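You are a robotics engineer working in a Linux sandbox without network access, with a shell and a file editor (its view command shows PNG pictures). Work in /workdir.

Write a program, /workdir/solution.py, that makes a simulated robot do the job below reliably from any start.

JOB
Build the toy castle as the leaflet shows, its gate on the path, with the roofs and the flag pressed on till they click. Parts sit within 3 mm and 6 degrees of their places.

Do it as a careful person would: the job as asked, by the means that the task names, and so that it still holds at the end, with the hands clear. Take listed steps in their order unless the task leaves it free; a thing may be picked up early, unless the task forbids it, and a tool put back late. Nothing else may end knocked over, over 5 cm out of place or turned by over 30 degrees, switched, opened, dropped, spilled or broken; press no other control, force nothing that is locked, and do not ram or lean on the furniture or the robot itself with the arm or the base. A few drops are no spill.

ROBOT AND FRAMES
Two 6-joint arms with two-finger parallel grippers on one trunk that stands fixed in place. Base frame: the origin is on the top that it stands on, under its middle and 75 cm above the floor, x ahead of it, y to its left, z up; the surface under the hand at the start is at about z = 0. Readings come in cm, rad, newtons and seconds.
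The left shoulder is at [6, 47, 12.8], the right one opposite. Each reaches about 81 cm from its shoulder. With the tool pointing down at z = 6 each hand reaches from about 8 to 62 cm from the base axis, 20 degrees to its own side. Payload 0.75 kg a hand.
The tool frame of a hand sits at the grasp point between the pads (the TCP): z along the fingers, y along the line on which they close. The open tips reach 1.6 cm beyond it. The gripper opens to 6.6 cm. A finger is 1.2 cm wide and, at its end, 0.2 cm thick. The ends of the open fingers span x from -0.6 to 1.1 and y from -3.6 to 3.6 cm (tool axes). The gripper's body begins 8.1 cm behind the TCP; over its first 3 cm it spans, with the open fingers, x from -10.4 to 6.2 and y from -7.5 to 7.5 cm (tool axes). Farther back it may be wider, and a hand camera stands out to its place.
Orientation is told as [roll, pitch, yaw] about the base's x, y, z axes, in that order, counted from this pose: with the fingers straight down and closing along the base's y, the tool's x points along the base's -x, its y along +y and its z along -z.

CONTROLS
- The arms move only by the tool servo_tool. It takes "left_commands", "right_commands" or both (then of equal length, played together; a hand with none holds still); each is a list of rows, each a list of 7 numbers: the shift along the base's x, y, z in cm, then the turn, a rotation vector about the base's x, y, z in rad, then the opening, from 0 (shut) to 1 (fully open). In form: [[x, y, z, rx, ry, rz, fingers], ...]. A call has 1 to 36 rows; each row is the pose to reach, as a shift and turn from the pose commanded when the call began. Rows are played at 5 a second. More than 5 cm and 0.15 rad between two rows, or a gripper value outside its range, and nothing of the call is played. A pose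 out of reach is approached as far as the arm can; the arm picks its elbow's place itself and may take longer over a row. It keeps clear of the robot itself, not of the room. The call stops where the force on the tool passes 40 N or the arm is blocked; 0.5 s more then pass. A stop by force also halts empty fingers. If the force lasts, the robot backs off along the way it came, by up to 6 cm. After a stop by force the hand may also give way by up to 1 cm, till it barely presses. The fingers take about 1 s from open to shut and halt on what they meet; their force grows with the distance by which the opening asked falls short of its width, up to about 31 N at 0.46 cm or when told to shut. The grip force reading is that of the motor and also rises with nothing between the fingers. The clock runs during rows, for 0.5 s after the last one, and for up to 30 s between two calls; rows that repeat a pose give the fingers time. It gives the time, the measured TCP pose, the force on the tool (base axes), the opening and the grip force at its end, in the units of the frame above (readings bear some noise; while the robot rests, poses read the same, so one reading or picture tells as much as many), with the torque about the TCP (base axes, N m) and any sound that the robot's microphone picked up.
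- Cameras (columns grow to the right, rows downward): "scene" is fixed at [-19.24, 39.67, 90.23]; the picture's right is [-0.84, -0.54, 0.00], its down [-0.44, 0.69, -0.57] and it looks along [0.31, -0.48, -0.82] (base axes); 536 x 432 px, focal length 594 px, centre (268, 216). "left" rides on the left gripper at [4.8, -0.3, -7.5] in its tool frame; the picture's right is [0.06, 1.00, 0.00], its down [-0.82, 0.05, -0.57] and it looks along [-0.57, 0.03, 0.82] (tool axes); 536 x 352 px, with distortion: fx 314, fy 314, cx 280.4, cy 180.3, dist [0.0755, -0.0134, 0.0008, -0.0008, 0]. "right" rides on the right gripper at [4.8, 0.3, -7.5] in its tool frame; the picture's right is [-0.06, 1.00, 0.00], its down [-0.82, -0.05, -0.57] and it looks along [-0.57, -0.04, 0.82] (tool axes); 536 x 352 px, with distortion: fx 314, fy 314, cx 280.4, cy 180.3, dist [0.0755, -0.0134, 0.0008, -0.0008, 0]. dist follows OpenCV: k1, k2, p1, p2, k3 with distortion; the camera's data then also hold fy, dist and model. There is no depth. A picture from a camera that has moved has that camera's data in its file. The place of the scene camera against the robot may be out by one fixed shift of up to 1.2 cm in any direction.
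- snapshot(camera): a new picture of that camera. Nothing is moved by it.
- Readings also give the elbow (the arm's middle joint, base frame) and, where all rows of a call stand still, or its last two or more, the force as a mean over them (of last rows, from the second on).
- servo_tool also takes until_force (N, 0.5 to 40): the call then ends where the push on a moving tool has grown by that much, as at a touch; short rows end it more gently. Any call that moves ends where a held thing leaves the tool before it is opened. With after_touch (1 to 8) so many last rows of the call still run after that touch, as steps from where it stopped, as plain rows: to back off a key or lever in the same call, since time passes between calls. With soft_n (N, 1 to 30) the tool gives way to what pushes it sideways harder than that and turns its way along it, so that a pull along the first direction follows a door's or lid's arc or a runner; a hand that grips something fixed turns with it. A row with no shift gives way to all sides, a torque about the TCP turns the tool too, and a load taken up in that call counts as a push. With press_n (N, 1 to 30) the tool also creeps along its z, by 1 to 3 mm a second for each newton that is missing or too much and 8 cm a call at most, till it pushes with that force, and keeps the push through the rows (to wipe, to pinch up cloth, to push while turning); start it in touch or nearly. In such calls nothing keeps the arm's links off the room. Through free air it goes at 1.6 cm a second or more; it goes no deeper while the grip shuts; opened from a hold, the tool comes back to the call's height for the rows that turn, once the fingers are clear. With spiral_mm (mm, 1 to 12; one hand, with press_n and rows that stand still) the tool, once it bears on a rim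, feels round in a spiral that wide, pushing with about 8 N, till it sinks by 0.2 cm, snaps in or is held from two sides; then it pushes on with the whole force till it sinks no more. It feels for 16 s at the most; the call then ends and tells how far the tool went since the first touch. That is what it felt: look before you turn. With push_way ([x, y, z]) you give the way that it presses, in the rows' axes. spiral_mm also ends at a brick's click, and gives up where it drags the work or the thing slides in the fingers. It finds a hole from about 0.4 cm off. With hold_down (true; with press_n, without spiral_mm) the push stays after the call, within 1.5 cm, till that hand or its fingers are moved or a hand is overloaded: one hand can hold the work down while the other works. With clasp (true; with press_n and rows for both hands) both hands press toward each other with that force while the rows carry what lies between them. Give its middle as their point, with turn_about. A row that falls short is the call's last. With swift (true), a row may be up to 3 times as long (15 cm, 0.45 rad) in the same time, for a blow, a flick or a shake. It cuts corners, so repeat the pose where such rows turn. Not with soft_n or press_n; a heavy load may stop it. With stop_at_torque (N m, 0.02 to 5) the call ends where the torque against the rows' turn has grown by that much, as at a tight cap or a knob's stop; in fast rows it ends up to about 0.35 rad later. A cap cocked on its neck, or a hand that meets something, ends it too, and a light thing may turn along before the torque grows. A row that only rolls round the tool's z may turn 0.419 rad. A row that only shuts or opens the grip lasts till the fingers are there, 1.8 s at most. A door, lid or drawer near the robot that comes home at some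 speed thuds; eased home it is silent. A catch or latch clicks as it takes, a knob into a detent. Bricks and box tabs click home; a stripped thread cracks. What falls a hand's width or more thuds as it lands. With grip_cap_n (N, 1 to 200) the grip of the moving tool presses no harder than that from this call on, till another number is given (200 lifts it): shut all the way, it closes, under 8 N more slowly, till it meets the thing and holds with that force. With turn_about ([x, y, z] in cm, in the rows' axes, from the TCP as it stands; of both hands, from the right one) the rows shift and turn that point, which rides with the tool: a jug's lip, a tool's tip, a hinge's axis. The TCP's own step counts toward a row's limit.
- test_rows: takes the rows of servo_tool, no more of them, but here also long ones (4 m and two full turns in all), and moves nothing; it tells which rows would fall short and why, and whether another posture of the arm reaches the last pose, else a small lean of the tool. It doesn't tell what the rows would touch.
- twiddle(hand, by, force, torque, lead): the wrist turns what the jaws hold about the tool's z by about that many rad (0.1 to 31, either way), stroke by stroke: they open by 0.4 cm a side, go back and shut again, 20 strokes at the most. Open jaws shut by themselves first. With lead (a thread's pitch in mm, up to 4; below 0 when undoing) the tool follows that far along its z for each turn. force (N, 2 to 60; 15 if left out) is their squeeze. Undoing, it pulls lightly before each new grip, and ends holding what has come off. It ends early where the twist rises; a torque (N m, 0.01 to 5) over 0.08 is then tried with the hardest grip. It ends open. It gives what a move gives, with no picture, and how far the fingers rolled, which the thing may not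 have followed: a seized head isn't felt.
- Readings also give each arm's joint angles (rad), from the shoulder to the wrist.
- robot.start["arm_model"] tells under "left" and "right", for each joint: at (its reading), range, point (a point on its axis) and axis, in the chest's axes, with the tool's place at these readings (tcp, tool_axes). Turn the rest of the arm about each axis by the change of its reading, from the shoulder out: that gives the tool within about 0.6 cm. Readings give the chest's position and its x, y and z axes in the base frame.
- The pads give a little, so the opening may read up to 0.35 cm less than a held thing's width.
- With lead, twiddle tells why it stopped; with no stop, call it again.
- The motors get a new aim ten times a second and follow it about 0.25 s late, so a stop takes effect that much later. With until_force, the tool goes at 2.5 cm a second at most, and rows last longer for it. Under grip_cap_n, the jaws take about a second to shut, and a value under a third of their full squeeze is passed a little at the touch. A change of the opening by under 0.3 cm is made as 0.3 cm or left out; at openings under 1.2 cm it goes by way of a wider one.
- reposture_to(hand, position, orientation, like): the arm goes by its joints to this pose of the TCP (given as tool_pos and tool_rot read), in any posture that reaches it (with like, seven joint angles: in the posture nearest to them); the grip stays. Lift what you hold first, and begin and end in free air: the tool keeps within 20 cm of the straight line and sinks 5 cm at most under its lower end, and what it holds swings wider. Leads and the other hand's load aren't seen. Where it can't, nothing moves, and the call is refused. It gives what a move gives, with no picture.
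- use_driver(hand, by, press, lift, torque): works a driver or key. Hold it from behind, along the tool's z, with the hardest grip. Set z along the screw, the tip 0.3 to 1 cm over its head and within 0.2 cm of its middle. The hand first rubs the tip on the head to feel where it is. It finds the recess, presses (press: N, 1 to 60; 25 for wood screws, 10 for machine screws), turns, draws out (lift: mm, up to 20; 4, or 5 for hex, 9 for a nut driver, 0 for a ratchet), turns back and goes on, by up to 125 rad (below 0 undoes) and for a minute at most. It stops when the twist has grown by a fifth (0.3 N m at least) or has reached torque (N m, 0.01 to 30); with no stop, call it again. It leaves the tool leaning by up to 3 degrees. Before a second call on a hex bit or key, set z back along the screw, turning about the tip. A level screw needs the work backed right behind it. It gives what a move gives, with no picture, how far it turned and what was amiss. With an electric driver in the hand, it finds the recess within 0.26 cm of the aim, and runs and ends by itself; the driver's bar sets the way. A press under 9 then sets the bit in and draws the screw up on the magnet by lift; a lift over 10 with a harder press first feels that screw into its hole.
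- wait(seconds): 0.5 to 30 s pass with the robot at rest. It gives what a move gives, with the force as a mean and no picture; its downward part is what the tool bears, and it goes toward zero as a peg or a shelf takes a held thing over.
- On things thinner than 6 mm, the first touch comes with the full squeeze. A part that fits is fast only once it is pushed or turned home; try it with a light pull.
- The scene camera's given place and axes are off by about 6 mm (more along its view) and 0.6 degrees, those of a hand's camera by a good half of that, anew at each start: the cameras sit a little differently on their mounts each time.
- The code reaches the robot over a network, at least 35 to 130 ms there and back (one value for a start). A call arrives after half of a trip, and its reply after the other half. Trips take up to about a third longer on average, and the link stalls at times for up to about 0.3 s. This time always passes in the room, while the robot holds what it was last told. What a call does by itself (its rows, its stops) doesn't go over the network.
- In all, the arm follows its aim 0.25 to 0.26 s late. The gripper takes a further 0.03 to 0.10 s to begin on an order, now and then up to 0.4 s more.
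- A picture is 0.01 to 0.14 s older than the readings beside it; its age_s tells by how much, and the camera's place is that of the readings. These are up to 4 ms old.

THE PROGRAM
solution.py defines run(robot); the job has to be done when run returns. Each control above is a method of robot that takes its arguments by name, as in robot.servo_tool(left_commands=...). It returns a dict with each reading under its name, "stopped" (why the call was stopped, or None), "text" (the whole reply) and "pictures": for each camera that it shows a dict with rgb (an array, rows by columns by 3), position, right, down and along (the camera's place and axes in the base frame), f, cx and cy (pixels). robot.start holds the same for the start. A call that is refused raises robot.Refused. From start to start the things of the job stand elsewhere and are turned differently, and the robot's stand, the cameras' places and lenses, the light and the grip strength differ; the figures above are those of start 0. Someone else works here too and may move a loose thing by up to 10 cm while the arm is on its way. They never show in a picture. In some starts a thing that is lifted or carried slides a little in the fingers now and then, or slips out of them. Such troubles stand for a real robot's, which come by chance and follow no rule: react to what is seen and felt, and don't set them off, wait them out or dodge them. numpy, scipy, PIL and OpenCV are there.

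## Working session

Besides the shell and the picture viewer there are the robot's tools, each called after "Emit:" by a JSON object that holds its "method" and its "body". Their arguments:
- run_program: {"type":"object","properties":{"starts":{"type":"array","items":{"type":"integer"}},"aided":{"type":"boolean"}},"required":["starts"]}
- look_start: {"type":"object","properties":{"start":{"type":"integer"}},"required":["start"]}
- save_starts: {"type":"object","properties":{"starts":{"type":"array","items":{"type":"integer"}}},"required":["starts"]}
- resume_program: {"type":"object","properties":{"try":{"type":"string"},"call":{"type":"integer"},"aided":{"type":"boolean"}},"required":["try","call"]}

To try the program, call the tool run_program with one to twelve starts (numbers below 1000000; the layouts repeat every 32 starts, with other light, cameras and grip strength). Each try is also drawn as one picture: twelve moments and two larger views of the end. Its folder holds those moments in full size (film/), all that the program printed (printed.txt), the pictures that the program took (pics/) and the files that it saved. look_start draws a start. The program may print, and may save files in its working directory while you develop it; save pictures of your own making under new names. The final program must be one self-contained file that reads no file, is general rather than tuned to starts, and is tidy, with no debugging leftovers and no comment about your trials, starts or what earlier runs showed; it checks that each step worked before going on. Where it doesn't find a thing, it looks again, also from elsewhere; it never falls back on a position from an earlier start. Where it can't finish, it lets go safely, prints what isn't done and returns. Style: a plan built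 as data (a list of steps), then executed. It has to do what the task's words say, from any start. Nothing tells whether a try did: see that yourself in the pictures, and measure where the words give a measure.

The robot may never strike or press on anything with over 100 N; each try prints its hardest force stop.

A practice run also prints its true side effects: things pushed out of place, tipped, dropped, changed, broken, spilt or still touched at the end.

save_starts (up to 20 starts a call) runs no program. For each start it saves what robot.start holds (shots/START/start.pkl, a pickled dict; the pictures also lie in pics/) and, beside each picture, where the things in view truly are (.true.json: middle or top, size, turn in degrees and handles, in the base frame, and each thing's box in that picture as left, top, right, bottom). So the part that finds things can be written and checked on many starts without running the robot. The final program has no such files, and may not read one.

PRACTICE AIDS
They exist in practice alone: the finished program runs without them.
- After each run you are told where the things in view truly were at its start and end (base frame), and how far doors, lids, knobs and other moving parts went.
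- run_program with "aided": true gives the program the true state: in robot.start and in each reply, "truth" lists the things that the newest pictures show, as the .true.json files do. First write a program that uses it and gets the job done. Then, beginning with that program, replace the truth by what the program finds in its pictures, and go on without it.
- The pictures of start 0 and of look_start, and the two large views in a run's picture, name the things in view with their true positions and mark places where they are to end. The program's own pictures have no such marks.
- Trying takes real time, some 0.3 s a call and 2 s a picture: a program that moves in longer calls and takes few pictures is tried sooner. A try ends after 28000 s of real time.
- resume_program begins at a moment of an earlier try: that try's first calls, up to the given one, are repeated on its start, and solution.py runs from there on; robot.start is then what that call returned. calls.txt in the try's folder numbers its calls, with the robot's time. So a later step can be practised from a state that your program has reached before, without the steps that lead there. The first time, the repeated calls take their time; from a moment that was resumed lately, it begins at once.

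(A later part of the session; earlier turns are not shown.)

```bash
cd /workdir; cat src/50_view*
```

```text
# ---------------------------------------------------------------- pictures

def camera_pose(picture):
    return squared(frame(picture["position"], picture["right"], picture["down"], picture["along"]))


def trust(shift, turn, T=np.eye(4)):
    """The weight of a pose that is known to these spreads, told in a frame in which it stands at T."""
    weights = 1 / np.r_[np.broadcast_to(shift, 3), np.broadcast_to(turn, 3)] ** 2
    return adjoint(T).T @ np.diag(weights) @ adjoint(T)


class Thing(Node):
    def __init__(self, kind, local, parent=None):
        super().__init__(local, parent)
        self.kind, self.shape = kind, kind.shape


class Lens:
    """A camera's picture geometry, once the picture is freed of distortion."""

    def __init__(self, picture):
        self.f, self.centre = picture["f"], np.array([picture["cx"], picture["cy"]]) - 0.5
        self.size = np.array(picture["rgb"].shape[1::-1])
        given, plain = (np.array([[self.f, 0, self.centre[0]], [0, fy, self.centre[1]], [0, 0, 1]])
                        for fy in (picture.get("fy", self.f), self.f))
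        self.maps = cv2.initUndistortRectifyMap(given, np.array(picture.get("dist", np.zeros(5))), None, plain,
                                                tuple(self.size), cv2.CV_32FC1)
        self.filled = cv2.remap(np.ones(self.size[::-1], np.uint8), *self.maps, cv2.INTER_NEAREST)

    def project(self, points):
        """Pixels of points that are told in the camera's frame."""
        return points[..., :2] / np.maximum(points[..., 2:], 0.3) * self.f + self.centre

    def pick(self, image, pixels):
        u, v = np.moveaxis(np.clip(np.round(pixels).astype(int), 0, self.size - 1), -1, 0)
        return image[..., v, u]

    def silhouette(self, solids):
        """A mask of these solids, whose poses are told in the camera's frame."""
        mask = np.zeros(self.size[::-1], np.uint8)
        for corners in (apply(T, piece) for solid, T in solids for piece in solid.pieces):
            if corners[:, 2].max() > 0.6:
                corners = clipped(corners, -Z, -0.5) if corners[:, 2].min() < 0.5 else corners
                cv2.fillConvexPoly(mask, cv2.convexHull(np.round(self.project(corners)).astype(np.int32)), 1)
        return mask

    def past_fingers(self, eye, width):
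        """A mask of the pixels that the hand's own fingers leave free."""
        fingers = self.silhouette([(solid, inv(eye) @ T) for solid, T in gripper(width)[:2]])
        return cv2.erode(self.filled & ~fingers, np.ones((9, 9), np.uint8), borderValue=0)


class Sight:
    """What a hand's camera has in view from one pose of the hand."""

    def __init__(self, arm, hand, valid, screens):
        self.arm, self.hand, self.valid, self.screens = arm, hand, valid, screens
        self.lens, self.camera = arm.lens, Node(arm.eye, hand)

    def shows(self, pixels):
        return self.lens.pick(self.valid, pixels) > 0

    def pixels(self, points):
        return self.lens.project(apply(inv(self.camera.pose), points))

    def rays(self, pixels):
        flat = (np.asarray(pixels, float) - self.lens.centre) / self.lens.f
        return unit(np.concatenate([flat, np.ones_like(flat[..., :1])], axis=-1)) @ self.camera.pose[:3, :3].T

    def unhidden(self, points, screens):
        """Tells for points in the room whether the camera sees them past these solids."""
        camera = self.camera.pose
        seen = apply(inv(camera), points)
        free = (seen[:, 2] > 1) & self.shows(self.lens.project(seen))
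        for solid, T in self.screens + screens:
            back = inv(T)
            free[free] = ~solid.hides(apply(back, camera[:3, 3]), apply(back, points[free]), 0.0)
        return free

    def coverage(self, points, screens, reach):
        """For points on the table, how well a part standing there would be seen, from 0 to 1."""
        plain = np.mean([self.unhidden(points + step, screens) for step in (2.5 * X, 2.5 * Y, 6 * Z, -1.8 * (X + Y))], axis=0)
        return plain ** 3 * np.minimum(reach / np.linalg.norm(points - self.camera.pose[:3, 3], axis=1), 1) ** 4

    def visible(self, shape, T, screens=()):
        """Which edge points of a shape at this pose are to be seen."""
        eye = apply(inv(T), self.camera.pose[:3, 3])
        toward = unit(eye - shape.points)
        one, other = (toward * shape.one).sum(1), (toward * shape.other).sum(1)
        keep = (np.maximum(one, other) > 0) & (~shape.rounded | (one * other < 0))
        keep &= np.abs((toward * shape.ways).sum(1)) < 0.98
        keep[keep] = self.unhidden(apply(T, shape.points[keep]), list(screens))
        keep[keep] = ~shape.solid.hides(eye, shape.points[keep])
        return np.flatnonzero(keep)

    def edges(self, shape, T, which):
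        """The points in the camera's frame, their pixels and the edges' normals in the picture."""
        T = inv(self.camera.pose) @ T
        points = apply(T, shape.points[which])
        pixels = self.lens.project(points)
        along = unit(self.lens.project(points + 0.01 * shape.ways[which] @ T[:3, :3].T) - pixels)
        return points, pixels, along[:, ::-1] * (-1, 1)

    def slopes(self, thing, points, normals, nodes):
        """How far a thing's edges move across themselves in the picture when these nodes move."""
        depth = points[:, 2:]
        slope = np.hstack([normals, -(normals * points[:, :2]).sum(1, keepdims=True) / depth]) * self.lens.f / depth
        rows = np.zeros((len(points), len(nodes), 6))
        for sign, end in ((1, thing), (-1, self.camera)):
            for node in end.lineage():
                if node in nodes:
                    T = inv(node.pose) @ self.camera.pose
                    push = sign * slope @ T[:3, :3].T
                    rows[:, nodes.index(node)] += np.hstack([push, cross(apply(T, points), push)])
        return rows.reshape(len(points), -1)


class View(Sight):
    """A picture of a hand's camera."""

    def __init__(self, picture, arm, screens):
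        super().__init__(arm, arm.hand, arm.lens.past_fingers(arm.eye, arm.width), screens)
        self.q = arm.q
        self.rgb = cv2.remap(picture["rgb"], *self.lens.maps, cv2.INTER_CUBIC, borderMode=cv2.BORDER_REPLICATE)

    def renew(self):
        """Takes up the arm's latest calibration."""
        self.hand.local, self.camera.local = self.arm.tool(self.q), self.arm.eye

    @cached_property
    def smooth(self):
        return cv2.GaussianBlur(self.rgb.astype(np.float32), (0, 0), 0.6)

    @cached_property
    def grain(self):
        return max(1.5, float(np.median(np.linalg.norm(self.smooth[::4, 2::4] - self.smooth[::4, :-2:4], axis=2))))

    def nearest_edge(self, pixels, normals, blur):
        """How far along each normal the likeliest edge lies, and its weight."""
        reach = int(2.5 * blur + 3)
        steps = np.arange(-reach, reach + 1.0)
        across = pixels[:, None] + steps[:, None] * normals[:, None]
        profile = 0
        for aside in (-1.5, 0, 1.5):
            at = (across + aside * (normals[:, None, ::-1] * (1, -1))).astype(np.float32)
            profile = profile + cv2.remap(self.smooth, at, None, cv2.INTER_LINEAR, borderMode=cv2.BORDER_REPLICATE) / 3
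        slope = np.linalg.norm(profile[:, 2:] - profile[:, :-2], axis=2)
        before, peak, after = slope[:, :-2], slope[:, 1:-1], slope[:, 2:]
        off = steps[2:-2] + np.clip(0.5 * (before - after) / np.minimum(before - 2 * peak + after, -1e-6), -0.5, 0.5)
        peak = peak * (peak >= before) * (peak > after) * (peak > 1.7 * self.grain) * self.shows(across[:, 2:-2])
        best = (np.minimum(peak, 40) ** 0.5 * np.exp(-0.3 * (off / blur) ** 2)).argmax(axis=1)[:, None]
        off, peak = np.take_along_axis(off, best, 1)[:, 0], np.take_along_axis(peak, best, 1)[:, 0]
        return off, np.minimum(peak / 24, 1)

    @cached_property
    def ridges(self):
        """For each of eight directions, how clear an edge across it is near each pixel."""
        soft = cv2.GaussianBlur(self.smooth, (0, 0), 0.8)
        across, down = cv2.Sobel(soft, -1, 1, 0) / 4, cv2.Sobel(soft, -1, 0, 1) / 4
        slopes = [np.linalg.norm(across * np.cos(a) + down * np.sin(a), axis=2) for a in np.arange(8) * PI / 8]
        clear = [np.clip((slopes[k] - 1.5 * slopes[k - 4] - 0.5 * self.grain) / 8, 0, 1) * self.valid for k in range(8)]
        return np.array([cv2.GaussianBlur(cv2.dilate((255 * c).astype(np.uint8), np.ones((3, 3))), (0, 0), 1.2)
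                         for c in clear])

    def scan(self, shape, T, shifts, screens=()):
        """How well a shape lies on edges when it is shifted from this pose by each of these shifts."""
        which = self.visible(shape, T, screens)
        which = which[::1 + len(which) // 150]
        points, _, normals = self.edges(shape, T, which)
        kinds = np.round(np.arctan2(normals[:, 1], normals[:, 0]) * 8 / PI).astype(int) % 8
        pixels = self.lens.project(points + (shifts @ self.camera.pose[:3, :3])[:, None])
        u, v = np.moveaxis(np.clip(np.round(pixels).astype(int), 0, self.lens.size - 1), -1, 0)
        return self.ridges[kinds, v, u].sum(axis=1) / 255 / (len(which) + 12)


def lattice(reach, step):
    """Level shifts within a circle."""
    line = np.arange(-int(reach / step), int(reach / step) + 1) * step
    shifts = np.array([(x, y, 0) for x in line for y in line])
    return shifts[np.linalg.norm(shifts, axis=1) <= reach]


@dataclass
class Match:
    """How well a thing's edges lie on those of a picture."""
    count: int = 0
    hits: int = 0

    @property
    def share(self):
        return self.hits / (self.count + 3)


def solids_of(things, but=None):
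    return [(thing.shape.solid, thing.pose) for thing in things if thing is not but]


def turned_about(T, point, turn):
    """The pose turned by this rotation vector about a point of the room."""
    return shifted(pose(turn=turn) @ shifted(T, -point), point)


def seek(views, thing, poses, shifts, things):
    """Puts the thing where it lies best on the views' edges, among these poses with these shifts."""
    screens = solids_of(things, thing)
    scores = np.array([sum(view.scan(thing.shape, T, shifts, screens) for view in views) for T in poses])
    which, shift = np.unravel_index(scores.argmax(), scores.shape)
    thing.put(shifted(poses[which], shifts[shift]), thing.parent)
    return scores.max() / len(views)


def motion(thing, point, nodes):
    """How a point of the room that rides on the thing moves when these nodes move."""
    rows = np.zeros((3, len(nodes), 6))
    for node in thing.lineage():
        if node in nodes:
            rows[:, nodes.index(node)] = adjoint(shifted(node.pose, -point))[:3]
    return rows.reshape(3, -1)


def fit(pairs, loose, things=(), blurs=(3, 2, 1.4, 1, 0.7)):
    """Moves the loose nodes, each held by its weight, until each pair's thing lies on the edges of its view.

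    Gives a match for each pair and the weight with which the nodes are then known.
    """
    nodes = list(loose)
    began = [inv(node.local) for node in nodes]
    prior = block_diag(*loose.values())
    for stage, blur in enumerate(blurs):
        if stage % 2 == 0:
            seen = [view.visible(thing.shape, thing.pose, solids_of(things, thing)) for view, thing in pairs]
        for _ in range(2):
            weight, matches = prior.copy(), []
            pull = -prior @ np.concatenate([twist(T @ node.local) for T, node in zip(began, nodes)])
            for (view, thing), which in zip(pairs, seen):
                matches.append(Match(len(which)))
                if len(which) < 4:
                    continue
                points, pixels, normals = view.edges(thing.shape, thing.pose, which)
                off, strength = view.nearest_edge(pixels, normals, blur)
                matches[-1].hits = int(((strength > 0) & (np.abs(off) < 1)).sum())
                rows = view.slopes(thing, points, normals, nodes)
                share = strength / (1 + (off / blur) ** 2) ** 2 / (2 * blur ** 2)
                weight += rows.T @ (rows * share[:, None])
                pull += rows.T @ (share * off)
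            for node, step in zip(nodes, np.linalg.solve(weight, pull).reshape(-1, 6)):
                node.local = node.local @ untwist(step)
    return matches, weight
```

```bash
cd /workdir; cat src/60_room* src/65_parts* src/70_plan*
```

```text
# ---------------------------------------------------------------- moving about the room

TABLE = Solid([box(-80, 120, -120, 120, -50, 0)])
POLE = Solid([np.vstack([ring(5.5, 0, 12), ring(5.5, 100, 12) - (15, 0, 0)])])
MARGIN = 2.0
LEVERS = np.array([45.0, 45.0, 35.0, 20.0, 22.0, 9.0])
GAZE = np.array([-0.42, 0.0, 0.907])


def backed(tools, by):
    return tools @ pose((0, 0, -by))


def tilted(yaw, lean=0.0, toward=0.0):
    """The tool pointing down, turned by yaw, its wrist then leant toward that bearing."""
    return pose(turn=lean * np.array([-np.sin(toward), np.cos(toward), 0])) @ placed(yaw=yaw) @ spin("y", PI)


class Room:
    """The arms and the things, and ways between them."""

    def __init__(self, robot):
        self.robot = robot
        self.arms = [Arm(robot, side) for side in ("left", "right")]
        self.things, self.unseen = [], []
        self.random = np.random.default_rng(0)

    def other(self, arm):
        return self.arms[arm is self.arms[0]]

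    def obstacles(self, arm, but=(), alone=False):
        """What this arm must not touch; alone, the other arm is taken to have made way."""
        things = [t for t in self.things if t is not arm.held and t not in but]
        others = self.other(arm).solids()
        return ([(TABLE, np.eye(4)), (POLE, np.eye(4))] + arm.solids()[:1] + others[:1 if alone else None]
                + [(t.shape.bulk, t.pose) for t in things] + self.unseen)

    def clear(self, arm, q, obstacles, enough=MARGIN, widths=None):
        """How far the arm is from the obstacles at each of these joint angles.

        It is taken as it is now, with what it holds, or else bare with its fingers at these widths.
        """
        _, _, wrists, _, tools = arm.chain.links(q + arm.offsets)
        movers = hand_clouds(tools, arm.width if widths is None else widths) + [(FOREARM_CLOUD, wrists)]
        if arm.held and widths is None:
            movers.append((arm.held.shape.cloud, tools @ arm.held.local))
        return clearance(movers, obstacles, enough)

    def usable(self, arm, poses, obstacles, margin=MARGIN):
        """The joint angles for these poses of the tool, and which of them are in reach and free."""
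        q = arm.joints(poses)
        good = arm.chain.room(q) > 0.03
        if good.any():
            good[good] = self.clear(arm, q[good], obstacles, margin) >= margin
        return q, good

    def route(self, arm, goal):
        """Joint angles that lead freely to the goal, or None."""
        obstacles = self.obstacles(arm)
        ends = np.array([arm.q, goal])
        tips = arm.tool(ends)[:, :3, 3]
        at_ends = self.clear(arm, ends, obstacles) - 0.15
        least_room = min(0.0, arm.chain.room(ends).min() - 0.01)

        def free(a, b):
            q = np.linspace(a, b, 2 + int(np.abs(a - b) @ LEVERS / 2.5))
            if arm.chain.room(q).min() < least_room:
                return False
            away = np.linalg.norm(arm.tool(q)[:, None, :3, 3] - tips, axis=2)
            need = np.minimum(MARGIN, (at_ends + 0.2 * away).min(axis=1))
            return (self.clear(arm, q, obstacles) >= need).all()

        if free(*ends):
            return [goal]
        raised = [end + up * np.array([0, -1, fold, 0, 0.5, 0]) for end in ends
                  for up, fold in ((0.12, 0), (0.3, 0.3), (0.55, 0.5), (0.8, 0.9))]
        mixed = ends[0] + self.random.uniform(-0.1, 1.1, (60, 6)) * (ends[1] - ends[0])
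        mixed += self.random.normal((0, -0.4, 0.15, 0, 0, 0), (0.15, 0.3, 0.3, 0.2, 0.3, 0.3), (60, 6))
        drawn = arm.joints(np.array([shifted(backed(T, back), up * Z) for T in arm.tool(ends)
                                     for back, up in ((0, 4), (0, 9), (4, 0), (9, 0))]))
        stops = np.vstack([raised, drawn, mixed])
        stops[:, 4] = np.clip(stops[:, 4], 0.3, 2.0)
        stops = stops[arm.chain.room(stops) > 0]
        stops = np.vstack([ends, stops[self.clear(arm, stops, obstacles) >= MARGIN]])
        lengths = np.linalg.norm((stops[:, None] - stops) * LEVERS, axis=2) + 3
        lengths[0, 1] = lengths[1, 0] = np.inf
        checked = set()
        for _ in range(300):
            distance, before = dijkstra(lengths, indices=0, return_predecessors=True)
            if not np.isfinite(distance[1]):
                break
            way = [1]
            while way[0] != 0:
                way.insert(0, before[way[0]])
            for i, j in zip(way, way[1:]):
                if (i, j) not in checked and not free(stops[i], stops[j]):
                    lengths[i, j] = lengths[j, i] = np.inf
                    break
                checked.add((i, j))
            else:
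                return list(stops[way[1:]])
        return None

    def travel(self, arm, goal):
        """Takes the arm to these joint angles; the other arm makes way if it has to."""
        other = self.other(arm)
        if arm.chain.room(goal) < -0.04:
            raise Trouble(f"a pose is out of the {arm.side} arm's reach")
        path = self.route(arm, goal) if self.clear(arm, goal[None], other.solids())[0] >= MARGIN else None
        if path is None:
            if not other.held:
                self.park(other)
            path = self.route(arm, goal)
        if path is None:
            raise Trouble(f"no free way for the {arm.side} arm")
        if not arm.follow(path):
            raise Trouble(f"the {arm.side} arm was stopped on its way: {arm.reply['stopped']}")

    def park(self, arm):
        """Folds the arm up at its own side."""
        goal = np.array([0.15 * arm.chain.inward, -0.55, 1.75, 0, 1.6, 0])
        if np.abs(arm.q - goal).max() > 0.1:
            path = self.route(arm, goal)
            if path is None or not arm.follow(path):
                raise Trouble(f"the {arm.side} arm cannot make way")

    def look(self, arm):
        return arm.look(self.other(arm).solids() + [(POLE, np.eye(4))])

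    def gazes(self, arm, points, near, far, most_lean, count):
        """Poses of the tool, drawn by lot, from which the camera has one of these points in plain view."""
        poses = []
        for point in self.random.choice(np.reshape(points, (-1, 3)), count):
            yaw, lean, toward, distance = self.random.uniform((-PI, 0, -PI, near), (PI, most_lean, PI, far))
            T = tilted(yaw, lean, toward)
            poses.append(shifted(T, point - apply(T, arm.eye[:3, 3] + distance * GAZE)))
        return np.array(poses)

    def best_gaze(self, arm, poses, things, loose, wanted, count=40):
        """Of these poses, the joint angles from which a look at the things leaves the least doubt.

        loose holds the weights with which nodes are known so far; the rows of wanted tell how
        what is to be measured changes when they move.
        """
        q, good = self.usable(arm, poses, self.obstacles(arm), MARGIN + 0.7)
        valid, screens = arm.lens.past_fingers(arm.eye, arm.width), self.other(arm).solids()
        best = (np.inf, None)
        for k in np.flatnonzero(good)[:count]:
            sight = Sight(arm, Node(poses[k]), valid, screens)
            weight = block_diag(*loose.values(), trust(0.15, 0.006))
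            for thing in things:
                which = sight.visible(thing.shape, thing.pose, solids_of(self.things, thing))
                points, _, normals = sight.edges(thing.shape, thing.pose, which)
                rows = sight.slopes(thing, points, normals, [*loose, sight.hand]) if len(which) else weight[:0]
                weight = weight + rows.T @ rows / 2
            doubt = np.sqrt(np.trace(wanted @ np.linalg.inv(weight)[:-6, :-6] @ wanted.T)) * (1 + np.abs(q[k] - arm.q).max() / 12)
            best = min(best, (doubt, q[k]), key=lambda entry: entry[0])
        return best[1]

    def widest_gaze(self, points, wishes, near, far):
        """The arm and the joint angles from which the most is seen of these points, or None."""
        best = (0.0, None)
        for arm in self.arms:
            poses = self.gazes(arm, self.random.choice(points, 100, p=wishes / wishes.sum()), near, far, 0.7, 500)
            q, good = self.usable(arm, poses, self.obstacles(arm, alone=True), MARGIN + 0.5)
            valid = arm.lens.past_fingers(arm.eye, arm.width)
            screens = [(t.shape.bulk, t.pose) for t in self.things] + [(POLE, np.eye(4))]
            for k in np.flatnonzero(good & (np.abs(q[:, 3]) < 1.3))[:40] if not arm.held else ():
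                sight = Sight(arm, Node(poses[k]), valid, arm.solids(q[k])[:2] + self.other(arm).solids()[:1])
                gain = wishes @ sight.coverage(points, screens, 1.2 * far) / (1 + np.abs(q[k] - arm.q).max() / 15)
                best = max(best, (gain, (arm, q[k])), key=lambda entry: entry[0])
        return best[1]

    def telling_postures(self, arm, point, near, far, count):
        """Postures that look at a point in ways that tell the most about the arm's errors, in a short order."""
        poses = self.gazes(arm, point, near, far, 0.75, 500)
        q, good = self.usable(arm, poses, self.obstacles(arm, alone=True), 3.5)
        q = q[good & (poses[:, 2, :3] @ GAZE < -0.7) & (np.abs(q[:, 3]) < 1.2)]
        effects = [np.hstack([arm.chain.jacobian(one), adjoint(arm.eye)]) for one in q]
        gains = np.array([effect.T @ STANCE @ effect for effect in effects])
        known, chosen = np.diag(1 / np.square(JOINT_SPREAD + EYE_SPREAD)), []
        for _ in range(min(count, len(q))):
            best = int(np.argmax(np.linalg.slogdet(known + gains)[1]))
            known, gains[best] = known + gains[best], 0
            chosen.append(q[best])
        order = [arm.q]
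        while chosen:
            order.append(chosen.pop(int(np.argmin([np.abs(one - order[-1]).max() for one in chosen]))))
        return order[1:]


# ---------------------------------------------------------------- kinds of parts and their grips

TIP = 1.6


@dataclass
class Pinch:
    """Two opposite spots of a part; depths tell how far the fingertips may reach past them."""
    point: tuple
    axis: np.ndarray
    width: float
    cost: float = 0.0
    depths: tuple = (0.8,)


class Grips:
    """The poses of the tool, in a part's frame, in which the fingers hold it."""

    def __init__(self, shape, pinches):
        rows = []
        for pinch in pinches:
            down = -Z if abs(pinch.axis[2]) < 0.9 else Y
            for angle, flip, depth in itertools.product(np.arange(0, 360, 15) * DEG, (-1, 1), pinch.depths):
                y, z = flip * pinch.axis, pose(turn=angle * pinch.axis)[:3, :3] @ down
                tool = frame(pinch.point, cross(y, z), y, z) @ pose((-PAD[0], 0, depth - TIP))
                rows.append((tool, pinch.width, pinch.cost + pinch.depths[0] - depth, PAD + (TIP - depth) * Z))
        tools, widths, costs, spots = map(np.array, zip(*rows))
        free = np.all([clearance(hand_clouds(backed(tools, by), widths + more), [(shape.bulk, np.eye(4))], 0.1) > 0.03
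                       for by, more in ((0, 0.7), (0.8, 1.4), (1.8, 1.4), (3.0, 1.4))], axis=0)
        self.tools, self.widths, self.costs, self.spots = tools[free], widths[free], costs[free], spots[free]
        self.spans = np.minimum(self.widths + 1.7, WIDEST)


class Kind:
    """A kind of part: how it looks, in how many turns it fits, and where it can be held."""

    def __init__(self, name, shape, turns=1, pinches=()):
        self.name, self.shape, self.pinches = name, shape, pinches
        self.twins = [placed(yaw=2 * PI * k / turns) for k in range(turns)]

    @cached_property
    def grips(self):
        return Grips(self.shape, self.pinches)


def tower_kind(name, height, windows):
    return Kind(name, tower_shape(height, windows), 1, [
        Pinch((0, 0, z), axis, 4.4, cost + 0.3 * (abs(axis[1]) < 0.9))
        for axis in ring(1, 0, 6, PI / 6)[:3] for z, cost in ((height - 1.6, 0.0), (2.2, 1.0))])


def roof_kind(name, shape):
    return Kind(name, shape, 6, [Pinch((0, 0, 0.5), axis, 5.2, 0.0, (0.3, 0.1)) for axis in ring(1, 0, 6, PI / 6)[:3]])


BASE, BOARD = Kind("base", base_shape()), Kind("board", board_shape())
TALL_TOWER, SHORT_TOWER = tower_kind("tall tower", 10.4, [4.3, 7.35]), tower_kind("short tower", 7.8, [4.3])
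WALL = Kind("wall", wall_shape(), 2,
            [Pinch((x, 0, 3.7), Y, 0.6, 0.15 * abs(x)) for x in (-3.8, -1.7, 0, 1.7, 3.8)]
            + [Pinch((x, 0, 2.65), Z, 5.3, 0.5, (0.8, 0.15)) for x in (-3.4, 0, 3.4)])
GATE = Kind("gate", gate_shape(), 2,
            [Pinch((x, 0, 4.8), Y, 1.6, 0.15 * abs(x)) for x in (-1.7, 0, 1.7)]
            + [Pinch((x, 0, 3.5), Y, 0.6, 1.0, (0.5,)) for x in (-4.0, 4.0)]
            + [Pinch((x, 0, 2.9), Z, 5.8, 0.5, (0.6,)) for x in (-1.9, 1.9)])
PORTCULLIS = Kind("portcullis", portcullis_shape(), 2,
                  [Pinch((0, 0, z), Y, 0.3, cost, (0.6,)) for z, cost in ((6.6, 0.0), (3.6, 1.0))]
                  + [Pinch((0, 0, z), X, 3.4, 1.0, (0.6, 0.05)) for z in (6.6, 2.5)])
DARK_ROOF = roof_kind("dark roof", roof_shape("dark", top=4.9, crown=0.09))
RED_ROOF = roof_kind("red roof", roof_shape("red", top=4.2, crown=0.56, pin=0.21))
FLAG = Kind("flag", flag_shape(), 1,
            [Pinch((0, 0, 0.6), axis, 1.3, 0.2, (0.5, 0.3)) for axis in (X, Y)]
            + [Pinch((0, 0, 2.2), axis, 0.48, 0.0, (0.5, 0.25)) for axis in (X, Y)]
            + [Pinch((0, 0, 4.4), Y, 0.48, 1.0, (0.5,))])
LEAFLET = Kind("leaflet", Shape("white", [np.array([(x, y, z) for x in (-21, 21) for y, z in ((-9.65, 0), (9.65, 0), (9.65, 26.5))])], spacing=2))


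# ---------------------------------------------------------------- the leaflet's steps

@dataclass
class Step:
    """One part to be set in.

    place is its pose on the base. Each guide names an earlier part that takes it in, the spot of
    the new part that enters there, and how far over its place the new part then is.
    """
    name: str
    kind: Kind
    place: np.ndarray
    guides: list
    clicks: bool = False
    slides: bool = False


def socket(bearing, height=0.5):
    """A pose over a socket of the base, facing its middle."""
    return placed(yaw=bearing * DEG) @ placed(13 / np.sqrt(3), 0, height, PI)


def side(bearing, height=1.33):
    """A pose between two sockets, its x running anticlockwise."""
    return placed(yaw=bearing * DEG) @ placed(6.5 / np.sqrt(3), 0, height, PI / 2)


def around(name, height):
    return [(name, (x, 0, 0), height) for x in (-1.5, 1.5)]


def between(first, second, heights):
    return [(first, (-4.6, 0, 0), heights[0]), (second, (4.6, 0, 0), heights[1])]


PLAN = [
    Step("tall tower", TALL_TOWER, socket(90), around("base", 0.83)),
    Step("left tower", SHORT_TOWER, socket(210), around("base", 0.83)),
    Step("right tower", SHORT_TOWER, socket(330), around("base", 0.83)),
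    Step("left wall", WALL, side(150), between("tall tower", "left tower", (9.57, 6.97)), slides=True),
    Step("right wall", WALL, side(30), between("right tower", "tall tower", (6.97, 9.57)), slides=True),
    Step("gate", GATE, side(270), between("left tower", "right tower", (6.97, 6.97)), slides=True),
    Step("portcullis", PORTCULLIS, side(270), around("gate", 5.8), slides=True),
    Step("left roof", DARK_ROOF, socket(210, 7.5), around("left tower", 0.8), clicks=True),
    Step("right roof", DARK_ROOF, socket(330, 7.5), around("right tower", 0.8), clicks=True),
    Step("red roof", RED_ROOF, socket(90, 10.1), around("tall tower", 0.8), clicks=True),
    Step("flag", FLAG, socket(90, 14.3), [("red roof", (0, 0, 0), 0.7)], clicks=True),
]
```

```bash
cd /workdir; cat src/75_choice* src/80_builder*
```

```text
# ---------------------------------------------------------------- choosing hands and grips

SKEWS = [(0.0, np.zeros(3))] + [(cost, sign * angle * DEG * axis) for sign in (-1, 1) for cost, angle, axis in (
    (1.0, 7, X), (2.0, 14, X), (3.5, 21, X), (1.5, 15, Z), (3.0, 28, Z))]
HANDOVER_COST = 3.0
BACK = 4.5


def ease(room, arm, stages, widths, obstacles):
    """What it costs to take the bare hand through these stages of poses; infinite where it cannot go."""
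    stages = np.array(stages)
    q = arm.joints(stages)
    spare = arm.chain.room(q).min(axis=0)
    good = (spare > 0.025) & (stages[0, :, 2, 2] < -0.1) & (np.ptp(q, axis=0).max(axis=1) < 1.2)
    free = np.where(good, 0.6, -1.0)
    for one in q:
        if good.any():
            free[good] = np.minimum(free[good], room.clear(arm, one[good], obstacles, 0.6, widths[good]))
            good = free > 0.03
    lean = np.arccos(np.clip(-stages[0, :, 2, 2], -1, 1))
    cramped = 4 * np.maximum(0.2 - spare, 0) + 3 * np.maximum(1.0 - q[..., 2].min(axis=0), 0)
    return np.where(good, lean ** 2 + cramped + 1.5 * (0.6 - free), np.inf)


def picks(room, arm, part):
    """For each grip, what it costs to pick the part up so, and the tool's pose in the part's frame.

    Where the hand cannot stand square to a free part it stands askew, and the part turns as it is gripped.
    """
    grips, obstacles = part.kind.grips, room.obstacles(arm, [part], alone=True)
    costs, chosen = np.full(len(grips.tools), np.inf), grips.tools.copy()
    for extra, turn in SKEWS if part.parent is None else SKEWS[:1]:
        which = np.flatnonzero(costs > extra + grips.costs + 1)
        askew = pose(turn=turn)
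        tools = grips.tools[which] @ shifted(np.tile(askew, (len(which), 1, 1)),
                                             grips.spots[which] - apply(askew, grips.spots[which]))
        there, spans = part.pose @ tools, np.minimum(grips.spans[which] + extra, WIDEST)
        cost = extra + grips.costs[which] + ease(
            room, arm, [there, backed(there, BACK / 2), backed(there, BACK), shifted(there, 3 * Z)], spans, obstacles)
        better = cost < costs[which]
        if better.any():
            better[better] = clearance(hand_clouds(tools[better], spans[better]), [(part.shape.bulk, np.eye(4))], 0.3) > 0.25
        costs[which[better]], chosen[which[better]] = cost[better], tools[better]
    return costs, chosen


def puts(room, arm, part, step, seat, tools, widths):
    """For each of these grips, what it costs to set the part in so, in which turn, and how high it is let go."""
    obstacles = room.obstacles(arm, [part], alone=True)
    top = max(height for _, _, height in step.guides) + 1.5
    costs, ways = np.full(len(tools), np.inf), [None] * len(tools)
    for short, twin in itertools.product((0.0, 1.2, 2.5, 4.0) if step.slides else (0.0,), part.kind.twins):
        which = np.flatnonzero(costs > 1.5 * short + 1)
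        there = shifted(seat @ twin, short * Z) @ tools[which]
        stages = [there, backed(there, BACK / 2), backed(there, BACK)]
        stages += [shifted(there, (top - short) * share * Z) for share in (0.3, 0.6, 1.0)]
        cost = 1.5 * short + (short > 0) + 2 * ease(room, arm, stages, np.minimum(widths[which] + 1.2, WIDEST), obstacles)
        for k in np.flatnonzero(cost < costs[which]):
            costs[which[k]], ways[which[k]] = cost[k], (twin, short)
    return costs, ways


def hands_apart(grip, width, grips, which):
    """How far a second hand at these grips stays from one that holds the part, as the one comes and the other goes."""
    tools, apart = grips.tools[which], np.zeros(len(which))
    good = tools[:, :3, 2] @ grip[:3, 2] < 0.7
    apart[good] = 1.0
    for coming, going in ((0, 0), (2, 0), (BACK, 0), (0, 2), (0, BACK)):
        if good.any():
            giver = [(solid, backed(grip, going) @ T) for solid, T in gripper(min(width + 1.2, WIDEST))]
            giver += [(solid, grip @ T) for solid, T in gripper(width)[:2]]
            movers = hand_clouds(backed(tools[good], coming), grips.spans[which][good] - 0.5)
            apart[good] = np.minimum(apart[good], clearance(movers, giver, 1.0))
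            good = apart > 0.3
    return apart


def meeting(room, giver, grip, other_grip, part):
    """A pose of the part in the air at which both hands have their grips, or None."""
    taker, count = room.other(giver), 6000
    poses = np.tile(np.eye(4), (count, 1, 1))
    poses[:, :3, :3] = Rotation.from_quat(room.random.normal(size=(count, 4))).as_matrix()
    poses[:, :3, 3] = room.random.uniform((16, -22, 12), (40, 22, 28), (count, 3))
    costs, joints = 0.03 * poses[:, 2, 3], []
    for arm, tool, back in ((giver, grip, BACK), (taker, other_grip, 2 * BACK)):
        q = arm.joints(np.array([poses @ tool, poses @ backed(tool, back)]))
        spare = np.where(np.ptp(q, axis=0).max(axis=1) < 1.0, arm.chain.room(q).min(axis=0), -1.0)
        costs += np.where(spare > 0.06, 4 * np.maximum(0.3 - spare, 0) + 0.3 * np.abs(q[0, :, 3]), np.inf)
        joints.append(q)
    costs += 0.05 * np.maximum(16 - np.linalg.norm(poses[:, :2, 3] - room.base.pose[:2, 3], axis=1), 0)
    around_them = room.obstacles(giver, [part], alone=True)
    for k in np.argsort(costs)[:min(25, np.isfinite(costs).sum())]:
        links = giver.solids(joints[0][0, k])[:3]
        if (clearance([(part.shape.cloud, poses[k:k + 1])], around_them, 3.0)[0] >= 3.0
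                and room.clear(giver, joints[0][:, k], around_them, 3.0, WIDEST).min() >= 3.0
                and room.clear(taker, joints[1][:, k], around_them + links, 3.0, WIDEST).min() >= 3.0):
            return poses[k]
    return None


def handover(room, giver, part, grip, width, wanted):
    """The cheapest way to pass the part on: its cost, the other hand's grip and where they meet.

    wanted tells what each grip of the other hand is going to cost from then on.
    """
    grips, which = part.kind.grips, np.flatnonzero(np.isfinite(wanted))
    apart = hands_apart(grip, width, grips, which)
    costs = np.where(apart > 0.3, HANDOVER_COST + wanted[which] + 2 * (1 - apart), np.inf)
    for k in np.argsort(costs)[:min(6, np.isfinite(costs).sum())]:
        T = meeting(room, giver, grip, grips.tools[which[k]], part)
        if T is not None:
            return costs[k], which[k], T
    return np.inf, None, None


class Choice:
    """Knows for one part which grips of which hand lead to its seat, at once or by way of the other hand."""

    def __init__(self, room, part, step, seat):
        self.room, self.part, self.grips = room, part, part.kind.grips
        self.direct = {arm: self.grips.costs + puts(room, arm, part, step, seat, self.grips.tools, self.grips.widths)[0]
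                       for arm in room.arms}

    @cached_property
    def roundabout(self):
        """What each grip costs if the part is passed on once more from it."""
        everyone, costs = np.arange(len(self.grips.tools)), {}
        for arm in self.room.arms:
            then = self.direct[self.room.other(arm)]
            costs[arm] = np.full(len(everyone), np.inf)
            for k in np.argsort(then)[:min(5, np.isfinite(then).sum())]:
                apart = hands_apart(self.grips.tools[k], self.grips.widths[k], self.grips, everyone)
                cost = then[k] + HANDOVER_COST + self.grips.costs + 2 * (1 - apart)
                costs[arm] = np.minimum(costs[arm], np.where(apart > 0.5, cost, np.inf))
        return costs

    def pass_on(self, arm, grip, width, twice):
        wanted = self.roundabout if twice else self.direct
        return handover(self.room, arm, self.part, grip, width, wanted[self.room.other(arm)])

    def pick(self):
        """The best start: its cost, the arm, the grip's number and the tool's pose in the part's frame."""
        starts, best = [], (np.inf, None, None, None)
        for arm in self.room.arms:
            costs, tools = picks(self.room, arm, self.part)
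            starts += [(costs[k], arm, k, tools[k]) for k in np.flatnonzero(np.isfinite(costs))]
        starts.sort(key=lambda start: start[0])
        for cost, arm, k, tool in starts:
            best = min(best, (cost + self.direct[arm][k], arm, k, tool), key=lambda start: start[0])
        for twice in (False, True):
            for cost, arm, k, tool in starts[:8 if twice else 16]:
                if cost + (1 + twice) * (HANDOVER_COST + 0.5) < best[0]:
                    cost += self.pass_on(arm, self.grips.tools[k], self.grips.widths[k], twice)[0]
                    best = min(best, (cost, arm, k, tool), key=lambda start: start[0])
        return best


# ---------------------------------------------------------------- building

PLACES = {"base": np.eye(4), **{step.name: step.place for step in PLAN}}
LOOKOUTS = ((4, 10), (3, 12), (2, 8), (4, 14), (0, 10), (0, 14), (0, 7), (0, BACK))
WIDE_FIT = (6, 4, 3, 2, 1.4, 1, 0.7)


def in_grip(part):
    """How well a part's pose in the fingers is known."""
    return trust((0.3, 0.06, 0.3), (0.025, 0.1, 0.025), part.local)


class Builder:
    """Takes the parts and sets them in."""

    def __init__(self, room):
        self.room, self.built = room, {"base": room.base}

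    def seat(self, step):
        """Where a part has to go, as the parts that take it in stand now."""
        nominal = self.room.base.pose @ step.place
        spots = np.array([spot + height * Z for _, spot, height in step.guides])
        found = np.array([apply(inv(nominal) @ self.built[name].pose @ inv(PLACES[name]) @ step.place, spot)
                          for (name, _, _), spot in zip(step.guides, spots)])
        a, b = (points[:, :2] - points[:, :2].mean(axis=0) for points in (spots, found))
        turn = placed(yaw=np.arctan2((a[:, 0] * b[:, 1] - a[:, 1] * b[:, 0]).sum(), (a * b).sum() + 1e-6))
        return nominal @ shifted(turn, (found - apply(turn, spots)).mean(axis=0))

    # -- taking

    def face(self, arm, part, tool):
        """Looks at a part from before its grip and finds its pose anew."""
        room = self.room
        if arm.opening < 1:
            arm.jaws(WIDEST)
        poses = np.array([part.pose @ tool @ pose((aside, 0, -back)) for aside, back in LOOKOUTS])
        obstacles = room.obstacles(arm, alone=not room.other(arm).held)
        for margin in (MARGIN, 0.3):
            q, good = room.usable(arm, poses, obstacles, margin)
            if good.any():
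                break
        else:
            raise Trouble(f"no way to look at the {part.kind.name}")
        room.travel(arm, q[good][0])
        view, before = room.look(arm), part.pose
        seek([view], part, [part.pose], lattice(1.2, 0.12), room.things)
        tilt = 0.02 if room.other(arm).held is not part else 0.04
        match, = fit([(view, part)], {part: trust(0.3, (tilt, tilt, 0.1), shifted(part.pose, -part.pose[:3, 3]))},
                     room.things)[0]
        SHOW("face", [view], [part], room, match, six(inv(before) @ part.pose))  #DEV
        if match.share < 0.4:
            raise Trouble(f"the {part.kind.name} is not where it was")

    def grip(self, arm, part, k, tool):
        """Shuts the fingers on a part."""
        grips, there = part.kind.grips, part.pose @ tool
        askew = gap(tool, grips.tools[k])[1] > 0.01
        arm.jaws(min(grips.spans[k] + 2 * askew, WIDEST))
        arm.slide(shifted(backed(there, BACK), 0.3 * Z), 3.0)
        arm.slide(shifted(backed(there, 1.5), 0.4 * Z))
        arm.steer(shifted(backed(there, 1.5), 0.4 * Z), grips.spots[k], 0.0)
        arm.slide(shifted(there, 0.35 * Z))
        arm.lower(there, grips.spots[k], 0.2, within=0.1, lead=0.5)
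        arm.jaws(0.0)
        print("   gripped", arm.width, grips.widths[k], six(inv(there) @ arm.hand.pose), arm.force, extra(arm.reply))  #DEV
        if not -0.35 < arm.width - grips.widths[k] < 0.3:
            raise Trouble(f"the grip on the {part.kind.name} failed")
        arm.held, part.parent, part.local = part, arm.hand, inv(grips.tools[k])

    def check_grip(self, arm):
        """Finds how the part sits in the fingers."""
        part, view, before = arm.held, self.room.look(arm), arm.held.local
        hand = arm.hand.pose
        poses = [turned_about(part.pose, apply(hand, (0.25, 0, 1.0)), angle * hand[:3, 1]) for angle in np.arange(-4, 5) * 0.05]
        seek([view], part, poses, lattice(0.8, 0.08) @ hand[:3, [0, 2, 1]].T, self.room.things)
        match, = fit([(view, part)], {part: in_grip(part)}, self.room.things, WIDE_FIT)[0]
        SHOW("in hand", [view], [part], self.room, match, six(part.local @ inv(before)))  #DEV

    def take(self, part, step):
        room = self.room
        cost, arm, k, tool = Choice(room, part, step, self.seat(step)).pick()
        if arm is None:
            raise Trouble(f"no grip leads from the {part.kind.name} to its place")
        print("  pick", arm.side, round(cost, 1), six(tool))  #DEV
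        room.park(room.other(arm))
        self.face(arm, part, tool)
        self.grip(arm, part, k, tool)
        arm.slide(shifted(arm.hand.pose, 3 * Z))
        return arm

    def pass_on(self, giver, k, T):
        """Hands the part over to the other hand."""
        room, taker, part = self.room, self.room.other(giver), giver.held
        room.travel(giver, giver.joints(T @ inv(part.local)))
        self.face(taker, part, part.kind.grips.tools[k])
        self.grip(taker, part, k, part.kind.grips.tools[k])
        self.let_go(giver)
        return taker

    def let_go(self, arm):
        arm.held = None
        arm.send([arm.idle_aim()])
        arm.jaws(arm.width + 1.3)
        arm.slide(backed(arm.hand.pose, BACK))

    # -- setting in

    def watch(self, arm, step, anew):
        """Finds, with both cameras, how the held part stands to the parts that take it in."""
        room, part, other = self.room, arm.held, self.room.other(arm)
        guides = {name: self.built[name] for name, _, _ in step.guides}
        things = [part, *{**guides, "base": room.base}.values()]
        loose = {part: in_grip(part), room.base: trust(0.3, 0.008)}
        loose.update({guide: trust((0.06, 0.06, 0.03), (0.004, 0.004, 0.03))
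                      for guide in guides.values() if guide is not room.base})
        if anew:
            spots = [(guides[name], apply(self.seat(step), spot + height * Z)) for name, spot, height in step.guides]
            known = {**loose, part: 16 * loose[part], room.base: 16 * loose[room.base]}
            rows = np.vstack([(motion(part, point, list(known)) - motion(guide, point, list(known))) * [[1], [1], [0.3]]
                              for guide, point in spots])
            poses = room.gazes(other, np.mean([point for _, point in spots], axis=0), 16, 27, 1.2, 600)
            q = room.best_gaze(other, poses, things, known, rows)
            if q is None:
                raise Trouble("no place to watch from")
            room.travel(other, q)
        views, before = [room.look(other), room.look(arm)], inv(self.seat(step)) @ part.pose
        matches = fit(list(itertools.product(views, things)), {**loose, views[0].hand: trust(0.3, 0.01)}, room.things,
                      WIDE_FIT[1:])[0]
        SHOW("watch", views, things, room, [(m.hits, m.count) for m in matches], six(inv(self.seat(step)) @ part.pose @ inv(before)))  #DEV

    def set_in(self, arm, step, twin, short):
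        room, part = self.room, arm.held

        def tool_at(height):
            return shifted(self.seat(step) @ twin, height * Z) @ inv(part.local)

        def spot_at(rim):
            spots = [spot for _, spot, height in step.guides if height == rim]
            return apply(part.local @ inv(twin), np.mean(spots, axis=0))

        rims = sorted({height for _, _, height in step.guides}, reverse=True)
        room.travel(arm, arm.joints(tool_at(rims[0] + 2.5)))
        self.check_grip(arm)
        arm.slide(tool_at(rims[0] + 1.3))
        self.watch(arm, step, True)
        for rim in rims:
            for attempt in range(6):
                arm.lower(tool_at(rim + 0.6), spot_at(rim), 0.4)
                if arm.lower(tool_at(rim - 0.45), spot_at(rim), 0.12, within=0.05):
                    break
                print("   blocked at", arm.above(tool_at(rim), spot_at(rim)))  #DEV
                self.watch(arm, step, False)  #DEV
                arm.slide(tool_at(rim + 1.6))
                arm.slide(tool_at(rim + 1.0))
                self.watch(arm, step, attempt % 2 == 1)
            else:
                raise Trouble(f"the {step.name} does not go in")
        print("   entered")  #DEV
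        arm.lower(tool_at(short + 0.3), spot_at(rims[-1]), 0.6)
        if not short:
            arm.lower(tool_at(-1.5), spot_at(rims[-1]), 0.2, lead=1.6 if step.clicks else 0.6)
        self.watch(arm, step, False)  #DEV
        print("   seated", six(inv(self.seat(step)) @ part.pose @ inv(twin)))  #DEV
        part.put(shifted(part.pose @ inv(twin), -short * Z), room.base)
        self.built[step.name] = part
        self.let_go(arm)

    def build(self, step, part):
        arm = self.take(part, step)
        for _ in range(4):
            self.check_grip(arm)
            grip, seat = inv(part.local), self.seat(step)
            (cost,), (way,) = puts(self.room, arm, part, step, seat, grip[None], np.array([arm.width]))
            if cost > HANDOVER_COST + 2:
                choice = Choice(self.room, part, step, seat)
                further, k, T = choice.pass_on(arm, grip, arm.width, False)
                if min(cost, further) == np.inf:
                    further, k, T = choice.pass_on(arm, grip, arm.width, True)
                if further < cost:
                    print("  handover", round(further, 1), six(part.kind.grips.tools[k]), six(T))  #DEV
                    arm = self.pass_on(arm, k, T)
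                    continue
            if way is None:
                break
            print("  put", round(cost, 1), way[1])  #DEV
            return self.set_in(arm, step, *way)
        raise Trouble(f"no way to bring the {step.name} to its place")
```

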